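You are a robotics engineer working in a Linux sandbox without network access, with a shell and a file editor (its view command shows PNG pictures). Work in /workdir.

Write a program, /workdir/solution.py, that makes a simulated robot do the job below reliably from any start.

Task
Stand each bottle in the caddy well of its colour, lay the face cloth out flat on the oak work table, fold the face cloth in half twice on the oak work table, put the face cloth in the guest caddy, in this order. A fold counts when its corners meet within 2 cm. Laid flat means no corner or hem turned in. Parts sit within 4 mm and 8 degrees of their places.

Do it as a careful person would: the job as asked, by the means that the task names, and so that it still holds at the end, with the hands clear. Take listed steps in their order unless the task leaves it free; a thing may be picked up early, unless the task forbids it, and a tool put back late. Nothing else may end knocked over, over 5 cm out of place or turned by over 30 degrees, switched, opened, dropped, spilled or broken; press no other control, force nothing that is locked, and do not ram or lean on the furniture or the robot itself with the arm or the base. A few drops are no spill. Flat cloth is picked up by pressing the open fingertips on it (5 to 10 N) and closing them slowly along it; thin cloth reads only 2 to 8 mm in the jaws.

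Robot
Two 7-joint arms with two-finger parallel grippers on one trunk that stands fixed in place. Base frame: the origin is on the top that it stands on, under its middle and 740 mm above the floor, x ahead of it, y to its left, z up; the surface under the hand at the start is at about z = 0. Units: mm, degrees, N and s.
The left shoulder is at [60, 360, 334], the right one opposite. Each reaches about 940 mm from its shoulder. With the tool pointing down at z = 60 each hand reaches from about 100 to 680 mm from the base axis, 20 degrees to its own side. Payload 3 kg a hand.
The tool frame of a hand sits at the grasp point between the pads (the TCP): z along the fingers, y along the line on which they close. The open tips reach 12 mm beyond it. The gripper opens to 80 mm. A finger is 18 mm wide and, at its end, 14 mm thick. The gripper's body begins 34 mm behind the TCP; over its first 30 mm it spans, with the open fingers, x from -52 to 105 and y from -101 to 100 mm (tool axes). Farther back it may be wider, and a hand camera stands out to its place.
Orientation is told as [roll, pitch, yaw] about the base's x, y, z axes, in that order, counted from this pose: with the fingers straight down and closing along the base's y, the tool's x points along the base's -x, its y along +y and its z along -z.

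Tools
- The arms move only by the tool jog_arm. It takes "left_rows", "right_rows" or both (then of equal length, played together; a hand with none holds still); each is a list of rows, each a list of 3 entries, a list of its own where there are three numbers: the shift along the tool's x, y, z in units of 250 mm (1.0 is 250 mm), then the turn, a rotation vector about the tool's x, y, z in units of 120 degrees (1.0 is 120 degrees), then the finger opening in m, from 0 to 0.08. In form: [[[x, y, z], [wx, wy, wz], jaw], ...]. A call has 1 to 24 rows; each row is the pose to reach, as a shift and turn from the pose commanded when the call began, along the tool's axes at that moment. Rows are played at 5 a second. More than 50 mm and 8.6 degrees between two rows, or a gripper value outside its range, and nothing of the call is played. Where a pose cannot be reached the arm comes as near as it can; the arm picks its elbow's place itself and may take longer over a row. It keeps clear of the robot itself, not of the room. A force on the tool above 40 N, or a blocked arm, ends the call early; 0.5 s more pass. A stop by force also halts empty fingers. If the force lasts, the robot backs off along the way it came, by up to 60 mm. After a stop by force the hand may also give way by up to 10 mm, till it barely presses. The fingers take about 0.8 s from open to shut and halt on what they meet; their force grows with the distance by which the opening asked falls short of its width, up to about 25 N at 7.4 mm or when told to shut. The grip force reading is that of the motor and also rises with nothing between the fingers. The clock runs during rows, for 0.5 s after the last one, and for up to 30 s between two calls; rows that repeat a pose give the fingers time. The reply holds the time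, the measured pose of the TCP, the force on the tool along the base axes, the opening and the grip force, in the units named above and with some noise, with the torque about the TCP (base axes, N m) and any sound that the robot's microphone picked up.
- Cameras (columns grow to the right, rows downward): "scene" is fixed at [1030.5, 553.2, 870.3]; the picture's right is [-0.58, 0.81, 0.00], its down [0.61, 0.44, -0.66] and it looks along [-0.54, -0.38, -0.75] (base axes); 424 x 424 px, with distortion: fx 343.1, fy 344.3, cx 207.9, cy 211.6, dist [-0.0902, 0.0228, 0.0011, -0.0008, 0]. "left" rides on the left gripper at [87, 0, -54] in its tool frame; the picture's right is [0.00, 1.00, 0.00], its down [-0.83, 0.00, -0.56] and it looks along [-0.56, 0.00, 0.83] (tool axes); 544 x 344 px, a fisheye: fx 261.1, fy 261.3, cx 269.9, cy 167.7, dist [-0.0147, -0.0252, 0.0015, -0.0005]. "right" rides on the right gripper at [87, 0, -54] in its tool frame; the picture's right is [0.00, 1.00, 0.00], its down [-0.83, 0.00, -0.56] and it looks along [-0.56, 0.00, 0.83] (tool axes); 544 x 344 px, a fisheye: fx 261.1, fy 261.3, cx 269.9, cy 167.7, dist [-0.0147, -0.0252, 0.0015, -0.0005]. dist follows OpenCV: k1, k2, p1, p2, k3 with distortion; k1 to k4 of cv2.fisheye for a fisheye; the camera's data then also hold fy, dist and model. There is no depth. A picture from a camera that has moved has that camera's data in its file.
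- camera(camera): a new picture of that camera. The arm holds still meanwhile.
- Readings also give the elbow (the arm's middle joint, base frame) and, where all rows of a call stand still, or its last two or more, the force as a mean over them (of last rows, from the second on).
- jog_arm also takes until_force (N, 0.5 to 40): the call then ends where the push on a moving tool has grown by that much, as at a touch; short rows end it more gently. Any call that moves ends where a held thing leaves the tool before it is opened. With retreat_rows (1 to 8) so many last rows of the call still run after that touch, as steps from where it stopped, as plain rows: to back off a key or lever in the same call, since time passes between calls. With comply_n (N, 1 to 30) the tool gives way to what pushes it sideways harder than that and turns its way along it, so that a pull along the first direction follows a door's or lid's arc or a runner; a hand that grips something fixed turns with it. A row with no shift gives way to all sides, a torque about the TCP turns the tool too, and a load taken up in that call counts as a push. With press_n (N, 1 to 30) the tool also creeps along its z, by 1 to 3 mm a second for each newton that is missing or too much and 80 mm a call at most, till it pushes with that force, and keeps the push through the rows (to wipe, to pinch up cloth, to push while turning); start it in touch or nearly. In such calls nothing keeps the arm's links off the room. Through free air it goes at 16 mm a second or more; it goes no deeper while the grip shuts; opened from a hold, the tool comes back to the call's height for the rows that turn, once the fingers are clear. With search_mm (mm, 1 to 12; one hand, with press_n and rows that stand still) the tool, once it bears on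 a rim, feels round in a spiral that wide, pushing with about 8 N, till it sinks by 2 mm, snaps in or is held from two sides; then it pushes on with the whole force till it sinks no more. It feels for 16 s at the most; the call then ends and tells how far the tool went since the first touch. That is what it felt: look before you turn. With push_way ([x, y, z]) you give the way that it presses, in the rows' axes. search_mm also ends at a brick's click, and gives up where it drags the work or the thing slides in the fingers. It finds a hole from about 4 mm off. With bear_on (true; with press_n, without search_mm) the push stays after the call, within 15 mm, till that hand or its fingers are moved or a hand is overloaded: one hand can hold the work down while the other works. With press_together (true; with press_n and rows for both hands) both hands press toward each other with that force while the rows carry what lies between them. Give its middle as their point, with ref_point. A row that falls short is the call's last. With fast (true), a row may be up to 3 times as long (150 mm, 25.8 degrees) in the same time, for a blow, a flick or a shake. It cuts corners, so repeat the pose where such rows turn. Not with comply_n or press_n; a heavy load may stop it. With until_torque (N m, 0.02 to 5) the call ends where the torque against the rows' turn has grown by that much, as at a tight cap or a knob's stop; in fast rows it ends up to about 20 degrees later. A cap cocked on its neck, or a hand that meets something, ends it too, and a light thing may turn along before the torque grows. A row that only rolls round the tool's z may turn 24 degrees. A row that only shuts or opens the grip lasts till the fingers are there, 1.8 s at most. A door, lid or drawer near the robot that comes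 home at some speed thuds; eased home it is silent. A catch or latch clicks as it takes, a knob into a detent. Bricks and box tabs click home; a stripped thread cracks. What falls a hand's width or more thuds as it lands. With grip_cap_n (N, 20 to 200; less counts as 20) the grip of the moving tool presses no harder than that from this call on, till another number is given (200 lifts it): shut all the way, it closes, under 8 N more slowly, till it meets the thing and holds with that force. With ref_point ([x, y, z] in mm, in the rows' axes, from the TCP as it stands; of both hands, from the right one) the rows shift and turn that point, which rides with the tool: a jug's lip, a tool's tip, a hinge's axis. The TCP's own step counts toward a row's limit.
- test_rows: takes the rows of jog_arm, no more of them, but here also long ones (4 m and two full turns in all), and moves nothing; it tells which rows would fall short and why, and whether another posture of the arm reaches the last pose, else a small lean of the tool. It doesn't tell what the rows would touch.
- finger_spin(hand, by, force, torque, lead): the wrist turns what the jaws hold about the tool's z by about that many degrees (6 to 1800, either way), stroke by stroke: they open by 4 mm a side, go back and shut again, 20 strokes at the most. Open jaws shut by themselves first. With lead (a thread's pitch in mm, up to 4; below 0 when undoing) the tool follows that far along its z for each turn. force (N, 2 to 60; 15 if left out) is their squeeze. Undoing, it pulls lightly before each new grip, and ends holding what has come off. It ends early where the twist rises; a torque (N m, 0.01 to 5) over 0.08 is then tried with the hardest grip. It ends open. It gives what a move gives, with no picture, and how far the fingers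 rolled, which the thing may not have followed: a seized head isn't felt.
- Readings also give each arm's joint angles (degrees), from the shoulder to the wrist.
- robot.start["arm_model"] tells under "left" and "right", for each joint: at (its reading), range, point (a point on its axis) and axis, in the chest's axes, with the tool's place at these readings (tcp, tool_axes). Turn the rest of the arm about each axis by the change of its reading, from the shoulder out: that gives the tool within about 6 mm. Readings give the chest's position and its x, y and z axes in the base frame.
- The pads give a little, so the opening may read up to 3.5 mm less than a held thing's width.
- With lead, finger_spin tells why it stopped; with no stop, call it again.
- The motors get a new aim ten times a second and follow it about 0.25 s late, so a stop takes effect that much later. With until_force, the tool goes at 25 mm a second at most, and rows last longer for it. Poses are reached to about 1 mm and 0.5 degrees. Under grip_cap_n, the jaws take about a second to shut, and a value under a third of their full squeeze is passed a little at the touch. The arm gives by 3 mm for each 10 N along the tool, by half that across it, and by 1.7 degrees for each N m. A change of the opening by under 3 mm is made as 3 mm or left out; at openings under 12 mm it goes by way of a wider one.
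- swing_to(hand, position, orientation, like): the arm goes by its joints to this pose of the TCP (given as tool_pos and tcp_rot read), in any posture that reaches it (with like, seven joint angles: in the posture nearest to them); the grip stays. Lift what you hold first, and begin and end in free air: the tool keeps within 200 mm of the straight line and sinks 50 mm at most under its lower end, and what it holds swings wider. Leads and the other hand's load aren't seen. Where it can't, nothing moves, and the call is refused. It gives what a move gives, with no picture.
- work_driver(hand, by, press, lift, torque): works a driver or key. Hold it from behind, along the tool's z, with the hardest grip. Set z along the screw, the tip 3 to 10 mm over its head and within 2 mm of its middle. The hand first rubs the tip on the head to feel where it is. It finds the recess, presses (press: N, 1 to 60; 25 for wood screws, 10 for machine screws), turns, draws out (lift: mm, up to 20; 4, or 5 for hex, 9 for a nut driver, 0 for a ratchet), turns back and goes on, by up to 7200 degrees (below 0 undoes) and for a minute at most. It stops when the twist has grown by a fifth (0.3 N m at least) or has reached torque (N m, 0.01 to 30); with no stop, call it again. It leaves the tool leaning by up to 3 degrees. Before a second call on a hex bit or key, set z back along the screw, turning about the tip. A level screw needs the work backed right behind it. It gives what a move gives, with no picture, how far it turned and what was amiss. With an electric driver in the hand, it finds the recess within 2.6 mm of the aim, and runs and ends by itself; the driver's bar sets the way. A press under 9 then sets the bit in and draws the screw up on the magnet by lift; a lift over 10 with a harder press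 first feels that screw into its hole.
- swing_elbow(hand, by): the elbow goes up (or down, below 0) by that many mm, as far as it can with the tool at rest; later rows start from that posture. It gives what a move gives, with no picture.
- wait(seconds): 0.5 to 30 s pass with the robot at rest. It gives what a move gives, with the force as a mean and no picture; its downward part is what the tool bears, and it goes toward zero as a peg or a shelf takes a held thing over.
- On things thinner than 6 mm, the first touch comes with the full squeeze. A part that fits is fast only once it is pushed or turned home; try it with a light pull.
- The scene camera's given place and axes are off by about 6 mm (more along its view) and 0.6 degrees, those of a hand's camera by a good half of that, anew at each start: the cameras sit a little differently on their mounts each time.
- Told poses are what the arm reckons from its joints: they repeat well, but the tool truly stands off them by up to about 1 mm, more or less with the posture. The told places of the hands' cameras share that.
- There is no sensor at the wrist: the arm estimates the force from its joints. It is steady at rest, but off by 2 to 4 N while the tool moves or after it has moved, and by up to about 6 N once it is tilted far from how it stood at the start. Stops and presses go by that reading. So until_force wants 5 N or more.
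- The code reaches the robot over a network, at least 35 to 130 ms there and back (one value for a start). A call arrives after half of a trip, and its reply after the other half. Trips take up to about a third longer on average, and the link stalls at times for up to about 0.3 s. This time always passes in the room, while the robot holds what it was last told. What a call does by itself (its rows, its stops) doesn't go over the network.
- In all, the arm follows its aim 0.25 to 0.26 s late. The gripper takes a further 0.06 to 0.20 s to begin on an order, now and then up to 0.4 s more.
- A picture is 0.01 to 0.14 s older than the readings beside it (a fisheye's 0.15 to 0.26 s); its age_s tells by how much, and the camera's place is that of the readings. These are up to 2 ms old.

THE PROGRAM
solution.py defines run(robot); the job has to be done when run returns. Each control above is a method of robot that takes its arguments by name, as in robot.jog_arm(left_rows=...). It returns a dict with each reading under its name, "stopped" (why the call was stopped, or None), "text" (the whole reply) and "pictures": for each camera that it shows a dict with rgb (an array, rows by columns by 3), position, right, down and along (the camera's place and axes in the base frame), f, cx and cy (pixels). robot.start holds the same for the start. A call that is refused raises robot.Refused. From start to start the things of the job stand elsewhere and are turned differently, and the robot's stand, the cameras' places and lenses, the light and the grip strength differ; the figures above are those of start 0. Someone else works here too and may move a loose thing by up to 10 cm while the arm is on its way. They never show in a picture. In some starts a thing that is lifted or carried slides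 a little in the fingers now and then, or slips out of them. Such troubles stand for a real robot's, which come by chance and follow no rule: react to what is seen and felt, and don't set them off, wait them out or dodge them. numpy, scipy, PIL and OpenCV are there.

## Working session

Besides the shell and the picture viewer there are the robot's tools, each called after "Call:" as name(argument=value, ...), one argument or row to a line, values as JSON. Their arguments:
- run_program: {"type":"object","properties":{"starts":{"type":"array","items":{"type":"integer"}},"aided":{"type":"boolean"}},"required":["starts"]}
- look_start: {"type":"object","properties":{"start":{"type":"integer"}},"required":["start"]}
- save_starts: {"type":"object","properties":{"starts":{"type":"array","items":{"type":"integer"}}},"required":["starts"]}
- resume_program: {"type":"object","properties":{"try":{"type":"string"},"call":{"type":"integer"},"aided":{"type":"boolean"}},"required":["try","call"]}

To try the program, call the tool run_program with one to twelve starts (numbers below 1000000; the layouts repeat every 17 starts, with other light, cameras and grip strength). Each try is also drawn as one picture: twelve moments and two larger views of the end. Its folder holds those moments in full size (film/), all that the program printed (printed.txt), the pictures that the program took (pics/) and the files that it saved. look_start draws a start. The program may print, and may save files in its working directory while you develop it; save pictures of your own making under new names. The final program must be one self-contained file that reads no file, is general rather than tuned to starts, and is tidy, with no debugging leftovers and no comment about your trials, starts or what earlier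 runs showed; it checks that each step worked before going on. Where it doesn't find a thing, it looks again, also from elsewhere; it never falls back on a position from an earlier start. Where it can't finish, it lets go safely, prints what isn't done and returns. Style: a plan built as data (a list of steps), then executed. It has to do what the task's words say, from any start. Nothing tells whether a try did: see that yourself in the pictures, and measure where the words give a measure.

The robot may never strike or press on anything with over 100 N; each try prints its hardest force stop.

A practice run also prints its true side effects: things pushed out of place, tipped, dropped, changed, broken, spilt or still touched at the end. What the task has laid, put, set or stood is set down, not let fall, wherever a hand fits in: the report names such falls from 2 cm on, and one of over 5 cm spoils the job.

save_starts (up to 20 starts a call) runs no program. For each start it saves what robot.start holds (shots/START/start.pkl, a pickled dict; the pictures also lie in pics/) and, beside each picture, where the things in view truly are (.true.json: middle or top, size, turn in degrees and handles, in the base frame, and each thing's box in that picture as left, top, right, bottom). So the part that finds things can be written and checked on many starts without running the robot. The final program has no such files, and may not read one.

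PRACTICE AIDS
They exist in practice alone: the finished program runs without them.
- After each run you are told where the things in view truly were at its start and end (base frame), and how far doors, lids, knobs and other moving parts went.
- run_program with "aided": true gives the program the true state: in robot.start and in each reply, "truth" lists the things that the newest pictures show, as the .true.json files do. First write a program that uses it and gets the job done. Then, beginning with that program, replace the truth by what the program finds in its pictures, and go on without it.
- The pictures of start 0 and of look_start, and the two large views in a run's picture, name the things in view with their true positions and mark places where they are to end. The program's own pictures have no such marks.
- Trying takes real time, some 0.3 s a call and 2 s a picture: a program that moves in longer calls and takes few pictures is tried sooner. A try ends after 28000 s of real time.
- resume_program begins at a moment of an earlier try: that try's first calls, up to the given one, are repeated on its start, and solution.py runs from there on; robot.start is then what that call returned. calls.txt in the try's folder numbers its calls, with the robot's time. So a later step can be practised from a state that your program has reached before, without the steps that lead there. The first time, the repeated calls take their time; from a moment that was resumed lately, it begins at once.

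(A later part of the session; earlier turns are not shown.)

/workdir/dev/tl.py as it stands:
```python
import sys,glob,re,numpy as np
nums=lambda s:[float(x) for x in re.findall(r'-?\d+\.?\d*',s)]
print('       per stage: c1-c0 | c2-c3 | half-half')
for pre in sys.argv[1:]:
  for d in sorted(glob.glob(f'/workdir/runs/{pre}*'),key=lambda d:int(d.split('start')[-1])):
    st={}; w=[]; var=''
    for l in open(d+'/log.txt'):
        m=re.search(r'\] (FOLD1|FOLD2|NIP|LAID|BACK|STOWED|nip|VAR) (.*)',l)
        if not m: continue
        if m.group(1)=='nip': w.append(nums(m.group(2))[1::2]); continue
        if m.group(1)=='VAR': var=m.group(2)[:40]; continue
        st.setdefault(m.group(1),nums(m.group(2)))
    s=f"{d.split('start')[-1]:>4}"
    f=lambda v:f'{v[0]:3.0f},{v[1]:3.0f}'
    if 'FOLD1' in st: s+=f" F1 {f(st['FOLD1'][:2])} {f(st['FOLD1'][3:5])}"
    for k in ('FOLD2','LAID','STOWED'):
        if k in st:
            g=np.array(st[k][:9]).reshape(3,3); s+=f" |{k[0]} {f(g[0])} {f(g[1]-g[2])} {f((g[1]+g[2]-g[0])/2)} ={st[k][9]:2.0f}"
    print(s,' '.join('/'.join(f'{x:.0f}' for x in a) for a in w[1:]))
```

```bash
cd /workdir; cut -c1-260 runs/037_start302/log.txt | grep -v survey | head -120; python3 dev/tl.py 037
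```

```text
[16s w34 c10 p5] calib [ 0.24 -1.38 -2.99 -0.   -0.18  0.04] Caddy(middle=array([ 444.49, -425.54]), yaw=np.float64(-2.5230843997657675e-05), colours=['purple', 'pink', 'green', 'blue', 'orange']) 
[28s w60 c14 p7] hover pink right [ 0.  0. 90.] 0.99 [337.   162.19  36.39] [0. 0. 1.] TRUE [339.0, 162.0] 5.0 tilt 0
[42s w87 c22 p8] held pink 0.87 [-0.45  0.62 -0.04] -0.21 TRUE [445.0, -430.0] 102.0 tilt 0
[42s w87 c22 p8] well pink [-0.17  0.25] TRUE [445.0, -430.0] 102.0 tilt 0
[50s w104 c27 p8] down -0.57 
[53s w111 c30 p9] stands pink 1.0 [ 0.9  -0.99  0.  ] 0.97 TRUE [446.0, -470.0] 5.0 tilt 0
[58s w118 c32 p10] hover blue right [ 0.  0. 90.] 0.9 [413.41 187.3   41.8 ] [0. 0. 1.] TRUE [415.0, 186.0] 5.0 tilt 0
[71s w140 c40 p11] held blue 1.0 [-1.26  0.52 -0.02] 0.51 TRUE [445.0, -342.0] 103.0 tilt 1
[71s w140 c40 p11] well blue [ 0.16 -0.09] TRUE [445.0, -342.0] 103.0 tilt 1
[77s w154 c45 p11] down 20.82 
[94s w186 c46 p11] ! jog_arm ['the right tool went since the first touch: [-2.8, 1.6, -3.2]'] 
[94s w186 c46 p11] search [-3.41  1.42] 17.52 
[97s w193 c49 p12] held blue 0.97 [9.5  0.06 0.04] -0.57 TRUE [446.0, -345.0] 103.0 tilt 15
[97s w193 c49 p12] well blue [-0.56 -0.79] TRUE [446.0, -345.0] 103.0 tilt 15
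[100s w199 c51 p12] down 15.59 
[117s w244 c52 p12] ! jog_arm ['the right tool went since the first touch: [-1.5, 4.7, -8.9]', 'stopped in row 24 (right hand): it sank and bears again, or is held from two sides; the commanded pose is now the measured one'] 
[117s w244 c52 p12] search [-1.11  4.9 ] 5.99 
[120s w251 c55 p13] stands blue 0.57 [-2.4  -1.86  0.  ] 0.31 TRUE [443.0, -375.0] 14.0 tilt 28
[120s w251 c55 p13] SETBACK stand bottle 2 of 5 in its well the blue bottle is not in its well 
[121s w252 c56 p13] AGAIN stand bottle 2 of 5 in its well 
[161s w324 c76 p21] hover blue right [ 0.  0. 90.] 0.74 [ 462.45 -287.06   41.91] [0. 0. 1.] TRUE [443.0, -375.0] 14.0 tilt 28
[164s w330 c78 p22] hover blue right [ 0.  0. 50.] 0.6 [ 452.27 -380.52   25.12] [0.74 0.67 0.  ] TRUE [443.0, -375.0] 14.0 tilt 28
[166s w336 c80 p23] hover blue right [ 0.   20.   42.03] 0.65 [ 407.4  -395.25   43.44] [0. 0. 1.] TRUE [443.0, -375.0] 14.0 tilt 28
[170s w343 c82 p24] hover blue right [  0.     0.   -25.79] 0.74 [ 506.52 -366.35   42.28] [0. 0. 1.] TRUE [443.0, -375.0] 14.0 tilt 28
[173s w349 c84 p25] hover blue right [  0.     0.   -40.82] 0.41 [ 419.94 -386.99   38.16] [-0.99  0.12  0.  ] TRUE [443.0, -375.0] 14.0 tilt 28
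[181s w363 c87 p26] hover blue right [  0.     0.   173.19] 0.51 [ 395.23 -371.38   22.87] [ 0.26 -0.97  0.  ] TRUE [443.0, -375.0] 14.0 tilt 28
[181s w363 c87 p26] SETBACK stand bottle 2 of 5 in its well the blue bottle is hard to make out 
[182s w364 c88 p26] AGAIN stand bottle 2 of 5 in its well 
[227s w447 c109 p34] hover blue right [ 0.  0. 90.] 0.5 [ 437.99 -292.77   44.79] [0. 0. 1.] TRUE [443.0, -375.0] 14.0 tilt 28
[230s w453 c111 p35] hover blue right [ 0.  0. 50.] 0.54 [ 461.78 -372.63   20.77] [0.72 0.69 0.01] TRUE [443.0, -375.0] 14.0 tilt 28
[233s w460 c113 p36] hover blue right [ 0. 20. 44.] 0.59 [ 448.64 -344.65   41.11] [0. 0. 1.] TRUE [443.0, -375.0] 14.0 tilt 28
[237s w468 c115 p37] hover blue right [  0.     0.   -17.74] 0.67 [ 477.19 -392.     19.38] [ 0.99  0.11 -0.01] TRUE [443.0, -375.0] 14.0 tilt 28
[241s w475 c117 p38] hover blue right [ 0.   35.    6.25] 0.72 [ 443.   -365.68   11.68] [ 0.01 -1.    0.02] TRUE [443.0, -375.0] 14.0 tilt 28
[245s w484 c119 p39] hover blue right [ 0.   35.   90.58] 0.78 [ 440.56 -365.14   27.46] [-0.08 -1.   -0.04] TRUE [443.0, -375.0] 14.0 tilt 28
[245s w484 c119 p39] SETBACK stand bottle 2 of 5 in its well the blue bottle is hard to make out 
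[246s w486 c120 p39] AGAIN stand bottle 2 of 5 in its well 
[287s w559 c140 p47] hover blue right [ 0.  0. 90.] 0.52 [ 418.1  -382.89    7.33] [0.98 0.22 0.02] TRUE [443.0, -375.0] 14.0 tilt 28
[287s w559 c140 p47] SETBACK stand bottle 2 of 5 in its well the blue bottle is out of reach 
[288s w561 c141 p47] AGAIN stand bottle 2 of 5 in its well 
[292s w571 c143 p48] hover purple right [ 0.  0. 90.] 0.88 [357.71 232.26  43.25] [0. 0. 1.] TRUE [359.0, 232.0] 5.0 tilt 0
[306s w597 c151 p49] held purple 0.96 [ 0.13  0.76 -0.01] 0.44 TRUE [443.0, -476.0] 103.0 tilt 1
[306s w597 c151 p49] well purple [-4.59 -7.39] TRUE [443.0, -476.0] 103.0 tilt 1
[314s w616 c156 p49] down -0.24 
[317s w622 c159 p50] stands purple 1.0 [ 0.06 -0.65  0.  ] 0.97 TRUE [440.0, -523.0] 5.0 tilt 0
[323s w631 c161 p51] hover orange right [ 0.  0. 90.] 0.97 [300.92 277.88  42.58] [0. 0. 1.] TRUE [303.0, 277.0] 5.0 tilt 0
[337s w657 c169 p52] held orange 0.96 [-1.    0.88 -0.02] 0.38 TRUE [439.0, -307.0] 102.0 tilt 0
[337s w657 c169 p52] well orange None TRUE [439.0, -307.0] 102.0 tilt 0
[344s w676 c174 p52] down -3.2 
[348s w682 c177 p53] stands orange 0.42 [-4.64  0.1   0.  ] 0.47 TRUE [438.0, -326.0] -3.0 tilt 60
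[352s w691 c179 p54] hover green right [ 0.  0. 90.] 0.96 [355.98 299.19  43.34] [0. 0. 1.] TRUE [357.0, 299.0] 5.0 tilt 0
[354s w695 c181 p55] hover green right [ 0.  0. 90.] 0.96 [355.45 299.95  42.8 ] [0. 0. 1.] TRUE [357.0, 299.0] 5.0 tilt 0
[365s w719 c186 p56] held green 0.96 [-0.99  0.53 -0.02] 0.18 TRUE [440.0, -394.0] 106.0 tilt 0
[365s w719 c186 p56] well green None TRUE [440.0, -394.0] 106.0 tilt 0
[366s w723 c187 p56] ! jog_arm ['stopped in row 5 (right hand): the force on the tool passed its limit at 41 N (the readings are from after the stop); the commanded pose is now the measured one'] 
[366s w723 c187 p56] SETBACK stand bottle 4 of 5 in its well a hand was stopped on its way 
[370s w733 c190 p56] AGAIN stand bottle 4 of 5 in its well 
[379s w764 c194 p58] hover green right [  0.  35. -15.] 0.93 [ 500.64 -451.59   36.  ] [ 0.95 -0.3  -0.05] TRUE [501.0, -452.0] 15.0 tilt 97
[381s w769 c196 p59] hover green right [  0.    35.   342.68] 0.93 [ 500.49 -451.89   35.46] [ 0.95 -0.3  -0.04] TRUE [501.0, -452.0] 15.0 tilt 97
[387s w826 c199 p59] set down green [558.    48.    16.1    0.    34.9   24.49] TRUE [501.0, -453.0] 13.0 tilt 99
[399s w855 c203 p59] AGAIN stand bottle 4 of 5 in its well 
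[406s w864 c206 p60] hover green right [   0.    -22.   -155.65] 1.0 [550.11  44.44  14.37] [0.91 0.41 0.03] TRUE [551.0, 45.0] -5.0 tilt 90
[412s w871 c209 p60] set down green [558.    48.    47.73   0.    68.1  204.33] TRUE [551.0, 44.0] -5.0 tilt 90
[423s w887 c213 p60] AGAIN stand bottle 4 of 5 in its well 
[428s w894 c215 p61] hover green right [ 0.  0. 90.] 1.0 [560.11  49.21  37.61] [0. 0. 1.] TRUE [562.0, 49.0] 0.0 tilt 0
[438s w913 c221 p62] held green 1.0 [-1.35  0.7  -0.02] 0.34 TRUE [439.0, -394.0] 99.0 tilt 0
[438s w913 c221 p62] well green None TRUE [439.0, -394.0] 99.0 tilt 0
[440s w916 c222 p62] ! jog_arm ['stopped in row 4 (right hand): the force on the tool passed its limit at 40 N (the readings are from after the stop); the commanded pose is now the measured one'] 
[440s w916 c222 p62] SETBACK stand bottle 4 of 5 in its well a hand was stopped on its way 
[443s w923 c225 p62] AGAIN stand bottle 4 of 5 in its well 
[452s w946 c229 p64] hover green right [ 0. 35. -0.] 0.76 [ 502.92 -447.26   25.8 ] [ 0.99 -0.1  -0.  ] TRUE [503.0, -448.0] 9.0 tilt 102
[454s w951 c231 p65] hover green right [  0.    35.   354.25] 0.82 [ 501.28 -447.62   31.23] [ 0.99 -0.11 -0.03] TRUE [503.0, -448.0] 9.0 tilt 102
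[464s w1028 c237 p65] set down green [558.    48.    16.     0.    34.9   24.27] TRUE [504.0, -448.0] 8.0 tilt 103
[475s w1060 c241 p65] AGAIN stand bottle 4 of 5 in its well 
[482s w1074 c244 p66] hover green right [   0.    -22.   -155.55] 0.96 [549.5   44.47  14.28] [0.91 0.41 0.03] TRUE [551.0, 45.0] -5.0 tilt 90
[488s w1085 c248 p66] set down green [558.    48.    48.09   0.    67.9  204.33] TRUE [551.0, 45.0] -5.0 tilt 90
[500s w1108 c252 p66] AGAIN stand bottle 4 of 5 in its well 
[504s w1118 c254 p67] hover green right [ 0.  0. 90.] 1.0 [563.68  51.61  37.38] [0. 0. 1.] TRUE [565.0, 51.0] 0.0 tilt 0
[514s w1140 c259 p68] held green 1.0 [-1.19  0.89 -0.02] 0.15 TRUE [440.0, -394.0] 97.0 tilt 0
[514s w1140 c259 p68] well green None TRUE [440.0, -394.0] 97.0 tilt 0
[517s w1149 c262 p68] ! jog_arm ['stopped in row 1 (right hand): the force on the tool passed its limit at 48 N (the readings are from after the stop); the commanded pose is now the measured one'] 
[517s w1149 c262 p68] SETBACK stand bottle 4 of 5 in its well a hand was stopped on its way 
[520s w1158 c265 p68] AGAIN stand bottle 4 of 5 in its well 
[529s w1185 c269 p70] hover green right [ 0. 35. -0.] 0.74 [ 506.3  -445.28   22.36] [ 0.99 -0.14  0.  ] TRUE [506.0, -447.0] 4.0 tilt 106
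[532s w1191 c271 p71] hover green right [  0.    35.   352.01] 0.81 [ 504.13 -447.37   23.28] [-1.   -0.03 -0.02] TRUE [506.0, -447.0] 4.0 tilt 106
[534s w1196 c273 p72] hover green right [ 0.   35.    1.81] 0.85 [ 504.78 -446.01   33.92] [-0.97  0.24 -0.03] TRUE [506.0, -447.0] 4.0 tilt 106
[540s w1223 c276 p72] set down green [ 558.     48.     15.96    0.     34.6  -155.67] TRUE [506.0, -447.0] 4.0 tilt 106
[554s w1267 c281 p72] AGAIN stand bottle 4 of 5 in its well 
[556s w1273 c283 p73] hover green right [   0.    -22.   -155.58] 0.99 [549.    44.63  14.34] [-0.91 -0.41 -0.02] TRUE [551.0, 45.0] -5.0 tilt 90
[563s w1287 c286 p74] hover green right [  0.   -22.    24.31] 0.93 [546.81  44.29  17.73] [-0.91 -0.41  0.09] TRUE [551.0, 45.0] -5.0 tilt 90
[569s w1296 c289 p74] set down green [558.    48.    48.01   0.    68.   204.33] TRUE [551.0, 46.0] -5.0 tilt 90
[584s w1329 c294 p74] AGAIN stand bottle 4 of 5 in its well 
[588s w1337 c296 p75] hover green right [ 0.  0. 90.] 0.99 [562.43  52.07  37.43] [0. 0. 1.] TRUE [564.0, 51.0] 0.0 tilt 0
[595s w1348 c300 p75] ! jog_arm ['stopped in row 4 (right hand): the held thing left the tool; the commanded pose is now the measured one'] 
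[595s w1348 c300 p75] SETBACK stand bottle 4 of 5 in its well it slipped out of the fingers 
[596s w1350 c301 p75] AGAIN stand bottle 4 of 5 in its well 
       per stage: c1-c0 | c2-c3 | half-half
 300 F1  -2,  5  -4, 11 |F  -2,  6  -4, 10   0, 10 =18 |S   5,  1   4, 12  -2,  4 =13 3/4 7 12
 301 F1  -1,  6  -4, 10 |F  -2,  6  -3, 11   4,  8 =17 |S   6,  1   4, 16   1, -2 =16 6/7 8 12
 302 
 303 F1  -2,  2  -2, 11 |F  -2,  2   0,  9   1,  6 =12 |S   5,  0   7, 15   1,  2 =17 7/8 7 11
 304 F1   1,  6  -3, 15 |F   3,  7  -4, -1   4,  6 =13 |S   3, -8  -2,  0   2,  6 =10 3/7 6 10
 305 F1   1,  4  -2, 10 |F   1,  4  -2,  9   6, 10 =18 |S   1, -2   2, 15  -2,  4 =15 8/4 6 13
 306 F1   0,  5  -4, 15 |F  -1,  5  -8,  3   2,  8 =12 |S   4,  9  -4,  5   0,  4 =11 3/4 9 11
 307 F1   1,  5  -6, 13 |F   0,  6  -7,  8   2,  8 =15 |S   4,  0  -2, 13   3,  0 =13 3/7 7 11
 308 F1   0,  6 -15, 11 |F   0,  6 -18,  5   8, 10 =20 |S   1,  4 -19,  1   6,  2 =19 3/7 7 10
 309 F1   0,  4  -3, 11 |F   0,  4  -4,  5   6, 10 =16 |S   5,  1   3, 12   6,  6 =16 8/6 7 10
 310 F1   5,  6  -4, 11 |F   4,  7  -4,  6   3,  8 =14 |S   8,  3   5, 15  -2, -3 =16 3/6 7 11
 311 F1  -2,  3  -3, 12 |F  -2,  3   1,  9   2,  6 =12 |S   5, -4   7, 13   0,  6 =15 3/7 8 10
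```

View /workdir/runs/037_start302/film.png

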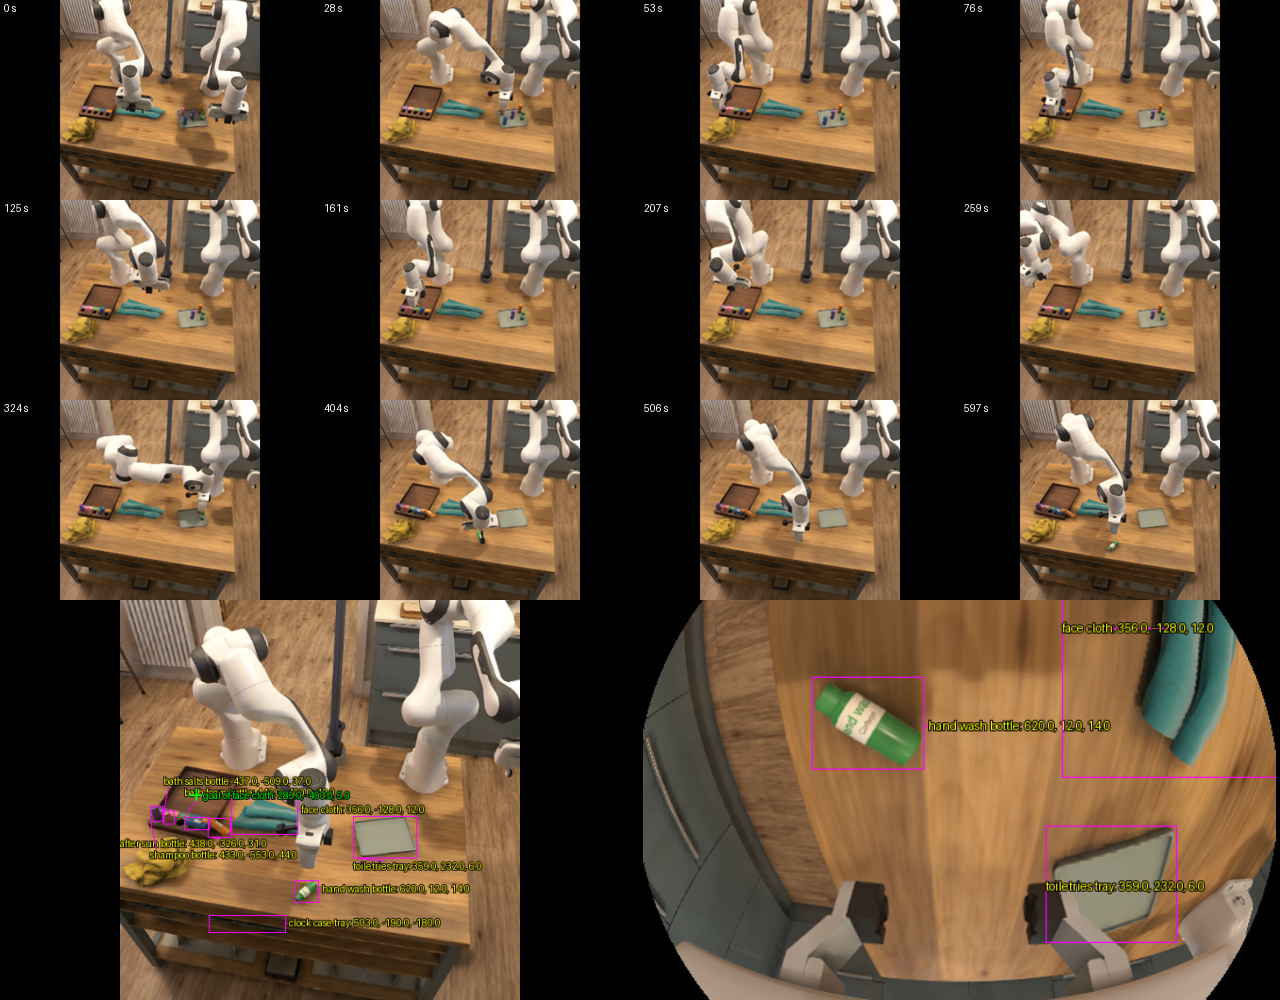

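```bash
cd /workdir; for d in runs/037_* runs/021_*; do echo "== $d"; grep -E "held|down |search|well [a-z]+ (None|\[)|SETB" $d/log.txt | sed -E 's/^\[[^]]*\] //' | awk '/^held/{printf "\n%s", $0; next} /^well/{sub(/TRUE.*/,""); printf " | %s", $0; next} {printf " | %s", $0}' | cut -c1-200; echo; done | grep -v "^$" | grep -v start302 | head -150
```

```text
== runs/037_start300
held pink 1.0 [-0.21 -0.01 -0.06] -0.38 TRUE [444.0, -329.0] 106.0 tilt 0 | well pink [-0.   0.3]  | down -0.33 
held blue 1.0 [-0.09  0.37 -0.01] 0.35 TRUE [447.0, -242.0] 106.0 tilt 0 | well blue [-0.1   0.27]  | down -0.65 
held purple 1.0 [-0.61  0.24 -0.01] 0.11 TRUE [442.0, -374.0] 106.0 tilt 0 | well purple [-0.14 -0.6 ]  | down -0.65  | set down green [558.    48.    56.62   0.    -0.1  -32.07] TRUE [382.0, 470.0] 0
held green 1.0 [-1.03  0.4  -0.02] -0.2 TRUE [446.0, -284.0] 100.0 tilt 1 | well green [0.4  0.25]  | down -0.93  | set down orange [558.    48.    52.03   0.    20.   -32.07] TRUE [313.0, 376.0] 5.0 
held orange 0.97 [-0.74 -0.13 -0.02] -0.01 TRUE [447.0, -198.0] 99.0 tilt 0 | well orange [-0.15  0.15]  | down -0.57 
== runs/037_start301
held pink 0.92 [-0.63 -0.04 -0.07] -0.37 TRUE [445.0, -430.0] 104.0 tilt 0 | well pink [0.09 0.02]  | down -0.18 
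held blue 0.94 [-0.53  0.13 -0.02] 0.11 TRUE [444.0, -344.0] 103.0 tilt 0 | well blue [-0.07  0.27]  | down 20.29  | search [ 0.11 -0.03] -2.91 
held purple 0.9 [-0.41  0.26 -0.01] -0.19 TRUE [444.0, -473.0] 106.0 tilt 0 | well purple [-1.02 -3.03]  | down -1.28 
held orange 0.97 [-1.16 -0.12 -0.02] 0.32 TRUE [442.0, -301.0] 104.0 tilt 0 | well orange [1.04 0.14]  | down -0.81  | set down green [558.    48.    57.14   0.     0.3  -32.07] TRUE [438.0, 371.0] 0.
held green 1.0 [-0.26  0.21 -0.01] 0.06 TRUE [446.0, -387.0] 99.0 tilt 0 | well green [-0.52 -0.25]  | down 0.1 
held pink 0.87 [-0.45  0.62 -0.04] -0.21 TRUE [445.0, -430.0] 102.0 tilt 0 | well pink [-0.17  0.25]  | down -0.57 
held blue 1.0 [-1.26  0.52 -0.02] 0.51 TRUE [445.0, -342.0] 103.0 tilt 1 | well blue [ 0.16 -0.09]  | down 20.82  | search [-3.41  1.42] 17.52 
held blue 0.97 [9.5  0.06 0.04] -0.57 TRUE [446.0, -345.0] 103.0 tilt 15 | well blue [-0.56 -0.79]  | down 15.59  | ! jog_arm ['the right tool went since the first touch: [-1.5, 4.7, -8.9]', 'stopped 
held purple 0.96 [ 0.13  0.76 -0.01] 0.44 TRUE [443.0, -476.0] 103.0 tilt 1 | well purple [-4.59 -7.39]  | down -0.24 
held orange 0.96 [-1.    0.88 -0.02] 0.38 TRUE [439.0, -307.0] 102.0 tilt 0 | well orange None  | down -3.2 
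held green 0.96 [-0.99  0.53 -0.02] 0.18 TRUE [440.0, -394.0] 106.0 tilt 0 | well green None  | SETBACK stand bottle 4 of 5 in its well a hand was stopped on its way  | set down green [558.    48.    
held green 1.0 [-1.35  0.7  -0.02] 0.34 TRUE [439.0, -394.0] 99.0 tilt 0 | well green None  | SETBACK stand bottle 4 of 5 in its well a hand was stopped on its way  | set down green [558.    48.    16
held green 1.0 [-1.19  0.89 -0.02] 0.15 TRUE [440.0, -394.0] 97.0 tilt 0 | well green None  | SETBACK stand bottle 4 of 5 in its well a hand was stopped on its way  | set down green [ 558.     48.    
== runs/037_start303
held pink 0.95 [-0.27 -0.09 -0.03] -0.36 TRUE [446.0, -329.0] 106.0 tilt 1 | well pink [0.28 0.08]  | down 0.64 
held blue 1.0 [-0.68  0.12 -0.02] 0.26 TRUE [446.0, -242.0] 103.0 tilt 0 | well blue [-0.06 -0.24]  | down -0.89 
held purple 0.96 [-0.21  0.76 -0.  ] 0.05 TRUE [444.0, -375.0] 104.0 tilt 0 | well purple [-0.53 -0.87]  | down -0.24 
held orange 1.0 [-0.74  0.27 -0.02] 0.18 TRUE [445.0, -199.0] 103.0 tilt 0 | well orange [1.01 0.13]  | down -0.09  | set down green [558.    48.    57.03   0.     0.2  -32.07] TRUE [432.0, 457.0] 0.0
held green 1.0 [-0.62  0.18 -0.02] 0.38 TRUE [445.0, -286.0] 99.0 tilt 0 | well green [-0.39  0.06]  | down -0.72 
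== runs/037_start304
held pink 0.74 [-0.31 -0.41 -0.05] -0.03 TRUE [448.0, -429.0] 105.0 tilt 0 | well pink [ 0.1  -0.06]  | down -1.39 
held blue 1.0 [-1.33 -0.09 -0.03] 0.52 TRUE [448.0, -342.0] 101.0 tilt 1 | well blue [0.13 0.15]  | down 21.23  | ! jog_arm ['the right tool went since the first touch: [-0.1, 0.2, -21.4]', 'stopped i
held purple 1.0 [-0.85 -0.04 -0.01] 0.36 TRUE [448.0, -474.0] 101.0 tilt 0 | well purple [-0.17 -0.58]  | down 21.71  | ! jog_arm ['the right tool went since the first touch: [-0.1, 0.3, -21.6]', 'sto
held orange 0.96 [-0.99 -0.13 -0.02] 0.19 TRUE [448.0, -298.0] 104.0 tilt 0 | well orange [0.02 0.35]  | down -0.63 
held green 0.97 [-1.01 -0.25 -0.01] -0.22 TRUE [445.0, -386.0] 99.0 tilt 0 | well green [0.09 0.01]  | down -0.85 
== runs/037_start305
held pink 0.89 [0.12 0.14 0.01] 0.72 TRUE [442.0, -330.0] 103.0 tilt 1 | well pink [0.17 0.18]  | down 0.73 
held blue 0.96 [-1.03  0.49 -0.02] 0.17 TRUE [443.0, -242.0] 104.0 tilt 0 | well blue [-0.05  0.08]  | down -0.79 
held purple 0.96 [-0.31  0.79 -0.01] 0.49 TRUE [443.0, -373.0] 103.0 tilt 0 | well purple [ 0.08 -0.08]  | down -0.21 
held orange 1.0 [-0.33  0.56 -0.02] -0.07 TRUE [445.0, -197.0] 101.0 tilt 1 | well orange [-0.35 -0.09]  | down 0.46  | set down green [558.    48.    53.04   0.     0.   -32.07] TRUE [454.0, 374.0] 0
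held green 1.0 [2.24 0.78 0.02] -0.1 TRUE [444.0, -286.0] 93.0 tilt 0 | well green [ 0.13 -0.13]  | down 3.55 
== runs/037_start306
held pink 0.95 [-1.34  0.15 -0.06] -0.1 TRUE [496.0, -331.0] 101.0 tilt 1 | well pink [0.25 0.1 ]  | down -0.8 
held blue 1.0 [-1.74  0.78 -0.02] 0.37 TRUE [498.0, -243.0] 104.0 tilt 0 | well blue [-0.17 -0.15]  | down -2.04 
held purple 1.0 [-0.43  0.53 -0.01] -0.09 TRUE [495.0, -374.0] 107.0 tilt 0 | well purple [-0.27 -1.11]  | down -1.5  | set down orange [588.    42.    55.44   0.    10.4  -31.06] TRUE [363.0, 375.0] 
held orange 1.0 [-0.43  0.76 -0.02] -0.14 TRUE [495.0, -198.0] 99.0 tilt 0 | well orange [ 0.52 -0.12]  | down -0.86  | set down green [588.    42.    59.45   0.    -0.2  -31.06] TRUE [504.0, 411.0] 0
held green 0.93 [-1.54  0.51 -0.02] 0.39 TRUE [494.0, -286.0] 99.0 tilt 0 | well green [-0.1  -0.04]  | down -1.68 
== runs/037_start307
held pink 0.85 [3.62 0.19 0.03] -0.18 TRUE [445.0, -429.0] 98.0 tilt 0 | well pink [-0.02 -0.12]  | down 28.21 
held pink 0.91 [-1.48  0.04 -0.03] -0.27 TRUE [446.0, -429.0] 97.0 tilt 3 | well pink [ 0.27 -0.28]  | SETBACK stand bottle 1 of 5 in its well a hand was stopped on its way  | set down pink [558.    4
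held blue 0.97 [-0.6   0.57 -0.02] 0.19 TRUE [448.0, -342.0] 106.0 tilt 0 | well blue [0.01 0.41]  | down 20.58  | search [-0.23 -0.35] -1.42 
held purple 1.0 [-0.27  0.46 -0.  ] 0.29 TRUE [447.0, -473.0] 103.0 tilt 0 | well purple [ 0.49 -1.52]  | down -0.56 
held orange 1.0 [-0.66  0.08 -0.02] 0.03 TRUE [446.0, -299.0] 105.0 tilt 0 | well orange [ 1.87 -0.08]  | down 20.68  | search [ 0.18 -0.16] -1.02 
held green 0.97 [-0.98  0.41 -0.02] 0.01 TRUE [448.0, -387.0] 106.0 tilt 0 | well green [-0.44 -1.28]  | down -1.38  | set down pink [558.    48.    41.86   0.    67.9  204.33] TRUE [547.0, 42.0] -2.0
held pink 1.0 [-0.03 -0.04  0.01] 0.25 TRUE [448.0, -432.0] 98.0 tilt 0 | well pink [-1.02 -0.14]  | down 0.99 
== runs/037_start308
held pink 0.93 [-0.59 -0.08 -0.03] -0.0 TRUE [497.0, -380.0] 103.0 tilt 0 | well pink [0.01 0.06]  | down 21.29  | search [ 0.55 -0.84] -1.41 
held blue 1.0 [-0.82  0.14 -0.02] -0.05 TRUE [497.0, -293.0] 104.0 tilt 0 | well blue [ 1.9  -2.78]  | down -1.58 
held purple 0.96 [-0.89  0.47 -0.01] 0.02 TRUE [498.0, -427.0] 106.0 tilt 0 | well purple [-1.17 -0.23]  | down 20.24  | ! jog_arm ['the right tool went since the first touch: [-0.7, -0.2, -21.7]', 's
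held orange 1.0 [-1.4   0.34 -0.02] -0.1 TRUE [495.0, -251.0] 105.0 tilt 0 | well orange [ 1.49 -0.4 ]  | down 20.64  | search [-0.02  0.65] -0.66  | set down green [558.    48.    51.67   0.     0.1 
held green 0.93 [-0.9   0.45 -0.02] 0.2 TRUE [499.0, -338.0] 99.0 tilt 0 | well green [ 0.   -1.48]  | down 20.09  | search [0.11 1.04] -1.81 
== runs/037_start309
held pink 0.97 [1.39 0.23 0.04] 0.64 TRUE [443.0, -380.0] 103.0 tilt 1 | well pink [0.37 0.54]  | down 1.79 
held blue 1.0 [-1.65  0.21 -0.03] 0.18 TRUE [448.0, -291.0] 106.0 tilt 0 | well blue [-0.34 -0.38]  | down 20.4  | ! jog_arm ['the right tool went since the first touch: [-0.6, 1.0, -21.5]', 'stopped 
held purple 1.0 [-1.03  0.46 -0.  ] -0.06 TRUE [444.0, -423.0] 107.0 tilt 1 | well purple [ 0.01 -0.01]  | down -0.76 
held orange 1.0 [-0.63  0.12 -0.02] 0.02 TRUE [448.0, -246.0] 106.0 tilt 1 | well orange [-0.47 -0.83]  | down -0.38  | set down green [558.    48.    56.34   0.    -0.1  -32.07] TRUE [405.0, 410.0] 0
held green 1.0 [-1.35 -0.03 -0.02] 0.15 TRUE [446.0, -337.0] 97.0 tilt 1 | well green [0.48 0.36]  | down -0.76 
== runs/037_start310
held pink 0.9 [-0.62  0.22 -0.06] -0.48 TRUE [496.0, -430.0] 104.0 tilt 0 | well pink [-0.   0.3]  | down -0.18 
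held blue 0.96 [-1.58  0.04 -0.02] 0.04 TRUE [497.0, -341.0] 103.0 tilt 0 | well blue [ 0.39 -0.46]  | down 20.69  | ! jog_arm ['the right tool went since the first touch: [0.0, 2.1, -22.8]', 'stopped
held purple 0.93 [-1.81  0.55 -0.02] 0.45 TRUE [496.0, -475.0] 102.0 tilt 0 | well purple [-0.73  0.54]  | down -1.2 
held orange 1.0 [-1.27  0.47 -0.02] 0.13 TRUE [493.0, -298.0] 104.0 tilt 0 | well orange [ 0.75 -0.59]  | down -0.54  | set down green [570.    48.    52.99   0.    -0.3  -31.46] TRUE [462.0, 368.0] 0
held green 0.97 [-1.35  0.35 -0.02] 0.23 TRUE [495.0, -385.0] 99.0 tilt 0 | well green [-0.31  0.07]  | down -0.37 
== runs/037_start311
held pink 0.9 [-0.3  -0.   -0.08] -0.55 TRUE [495.0, -380.0] 106.0 tilt 1 | well pink [0.04 0.15]  | down -0.47 
held blue 1.0 [-0.99  0.46 -0.02] 0.27 TRUE [498.0, -292.0] 104.0 tilt 0 | well blue [-0.18  0.25]  | down 19.68  | search [0.58 0.78] -2.02 
held purple 0.93 [ 0.14  0.21 -0.01] -0.03 TRUE [498.0, -423.0] 105.0 tilt 1 | well purple [-1.4 -2.3]  | down -0.72 
held orange 0.97 [-1.23  0.13 -0.02] 0.31 TRUE [497.0, -250.0] 104.0 tilt 0 | well orange [2.05 0.4 ]  | down 20.77  | search [-0.27  0.59] -1.13  | set down green [558.    48.    56.06   0.     0.1  
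held green 1.0 [-0.53  0.22 -0.05] -0.1 TRUE [496.0, -337.0] 98.0 tilt 0 | well green [-2.1  -1.76]  | down -0.46 
== runs/021_start204
held pink 0.96 [-0.49  0.71 -0.02] -0.1 TRUE [495.0, -330.0] 105.0 tilt 0 | well pink [-0.26  0.07]  | down -0.6 
held blue 1.0 [-0.45  0.78 -0.02] 0.32 TRUE [495.0, -242.0] 104.0 tilt 0 | well blue [0.57 0.15]  | down -1.24  | ! jog_arm ['stopped in row 4 (right hand): the held thing left the tool; the commanded
held purple 1.0 [-0.77  0.33 -0.01] -0.07 TRUE [497.0, -374.0] 106.0 tilt 0 | well purple [-0.39 -0.  ]  | down -0.8  | set down orange [588.    36.    48.6    0.    10.3  -31.53] TRUE [363.0, 372.0] 
held orange 1.0 [-1.31  0.34 -0.03] 0.55 TRUE [496.0, -197.0] 99.0 tilt 1
held orange 1.0 [-0.21  0.4  -0.02] 0.66 TRUE [496.0, -197.0] 100.0 tilt 0 | set down orange [588.    36.    56.57   0.     0.66  36.87] TRUE [496.0, -197.0] 100.0 tilt 0
held orange 1.0 [-0.88  0.49 -0.02] -0.11 TRUE [495.0, -197.0] 99.0 tilt 1 | well orange [0.45 0.13]  | down -0.81  | set down green [588.    36.    50.81   0.     0.1  -31.53] TRUE [504.0, 407.0] 0.0
held green 1.0 [-0.15  0.29 -0.  ] 0.36 TRUE [495.0, -285.0] 97.0 tilt 1 | well green [-0.06 -0.27]  | down 0.63 
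== runs/021_start205
held pink 0.9 [-1.25 -0.22 -0.08] -0.34 TRUE [444.0, -429.0] 104.0 tilt 0 | well pink [0.25 0.5 ]  | down 1.13 
held blue 1.0 [-0.85 -0.15 -0.02] 0.09 TRUE [447.0, -342.0] 101.0 tilt 0 | well blue [-0.18 -0.63]  | down -0.73 
held purple 0.96 [-0.68  0.06 -0.01] -0.16 TRUE [448.0, -474.0] 106.0 tilt 1 | well purple [-0.01  0.43]  | down -0.67 
held orange 1.0 [-0.    0.14 -0.01] -0.03 TRUE [443.0, -298.0] 106.0 tilt 0 | well orange [-0.03 -0.69]  | down -0.61  | ! jog_arm ['stopped in row 16 (right hand): the held thing left the tool; the c
held green 0.97 [-0.7   0.37 -0.01] 0.56 TRUE [445.0, -387.0] 99.0 tilt 0 | well green [-0.06  0.33]  | down -0.7 
== runs/021_start206
held pink 0.8 [-0.78 -0.34 -0.07] -0.44 TRUE [498.0, -380.0] 106.0 tilt 0 | well pink [-0.02  0.22]  | down -0.68  | ! jog_arm ['stopped in row 4 (right hand): the held thing left the tool; the comman
held blue 1.0 [-0.95 -0.22 -0.03] 0.3 TRUE [497.0, -292.0] 102.0 tilt 1 | well blue [0.38 0.14]  | down -1.06 
held purple 0.92 [-0.1  -0.03 -0.  ] 0.22 TRUE [497.0, -424.0] 106.0 tilt 0 | well purple [-0.5  -0.29]  | down -0.97  | ! jog_arm ['stopped in row 4 (right hand): the held thing left the tool; the co
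held orange 1.0 [-0.84 -0.61 -0.02] 0.16 TRUE [496.0, -248.0] 99.0 tilt 0 | well orange [ 0.84 -0.26]  | down -0.19  | set down green [558.    48.    59.07   0.     0.2  -32.07] TRUE [481.0, 396.0] 0.
held green 1.0 [-1.13 -0.41 -0.02] -0.07 TRUE [496.0, -335.0] 100.0 tilt 1 | well green [-0.39 -0.05]  | down 20.46  | search [-1.23  0.4 ] -1.54 
== runs/021_start207
held pink 0.97 [ 1.93 -0.15 -0.01] -0.26 TRUE [446.0, -380.0] 102.0 tilt 2 | well pink [-0.13  0.24]  | down 1.74  | ! jog_arm ['stopped in row 5 (right hand): the held thing left the tool; the comman
held blue 1.0 [-0.95  0.38 -0.02] 0.38 TRUE [445.0, -292.0] 102.0 tilt 1 | well blue [ 0.61 -0.02]  | down 20.01  | search [-0.61  0.23] -1.79 
held purple 0.92 [ 0.19 -0.59 -0.  ] -0.0 TRUE [448.0, -423.0] 106.0 tilt 0 | well purple [-1.07 -3.04]  | down -0.17 
held orange 1.0 [-1.01 -0.17 -0.02] 0.27 TRUE [444.0, -251.0] 102.0 tilt 0 | well orange [3.22 0.25]  | down -0.24  | set down green [558.    48.    55.88   0.     0.   -32.07] TRUE [405.0, 407.0] 0.0
held green 1.0 [-0.92 -0.31 -0.02] 0.18 TRUE [450.0, -339.0] 98.0 tilt 0 | well green [-1.41 -0.05]  | down -0.57 
== runs/021_start208
held pink 0.9 [-0.56 -0.53 -0.09] -0.24 TRUE [494.0, -430.0] 106.0 tilt 0 | well pink [0.31 0.04]  | down -0.37 
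held blue 0.9 [-0.05 -0.05 -0.02] 0.02 TRUE [496.0, -342.0] 105.0 tilt 0 | well blue [-0.14 -0.18]  | down -1.84 
held purple 0.93 [-1.35  0.06 -0.02] 0.03 TRUE [493.0, -475.0] 106.0 tilt 0 | well purple [-0.41  0.15]  | down -1.18 
held orange 1.0 [-0.87 -0.28 -0.03] 0.05 TRUE [496.0, -297.0] 105.0 tilt 0 | well orange [ 0.7  -0.12]  | down -0.48  | set down green [570.    48.    53.86   0.     0.4  -31.46] TRUE [462.0, 364.0] 0
held green 0.94 [ 0.11 -0.37 -0.  ] 0.08 TRUE [496.0, -386.0] 97.0 tilt 0 | well green [-0.24  0.11]  | down 1.19 
== runs/021_start209
held pink 0.97 [-0.47  0.37 -0.03] -0.07 TRUE [496.0, -378.0] 103.0 tilt 0 | well pink [0.05 0.18]  | down 0.06 
held blue 1.0 [-0.35 -0.05 -0.01] 0.09 TRUE [496.0, -292.0] 104.0 tilt 1 | well blue [0.16 0.07]  | down 19.58  | search [-0.36  0.71] -2.02 
held purple 0.97 [-0.31  0.55 -0.02] 0.51 TRUE [499.0, -424.0] 102.0 tilt 1 | well purple [-2.32 -2.21]  | down -0.14 
held orange 1.0 [-0.97  0.3  -0.01] 0.35 TRUE [493.0, -250.0] 102.0 tilt 0 | well orange [ 2.16 -0.05]  | down -0.39  | set down green [558.    48.    55.33   0.     0.2  -32.07] TRUE [440.0, 420.0] 0
held green 1.0 [-0.51  0.1  -0.06] -0.27 TRUE [496.0, -338.0] 99.0 tilt 0 | well green [-0.95 -0.03]  | down -0.73  | ! jog_arm ['stopped in row 11 (left hand): the held thing left the tool; the comma
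```

```bash
cd /workdir; python3 - <<'E'
import cv2, numpy as np
ims=[cv2.imread(f'runs/037_start302/my_p{k:03d}.png') for k in (11,12,13)]
ims=[cv2.resize(i[90:344,150:400],None,fx=2,fy=2,interpolation=cv2.INTER_CUBIC) for i in ims]
cv2.imwrite('/tmp/a.png',np.hstack(ims))
E
```

```text
(no output)
```

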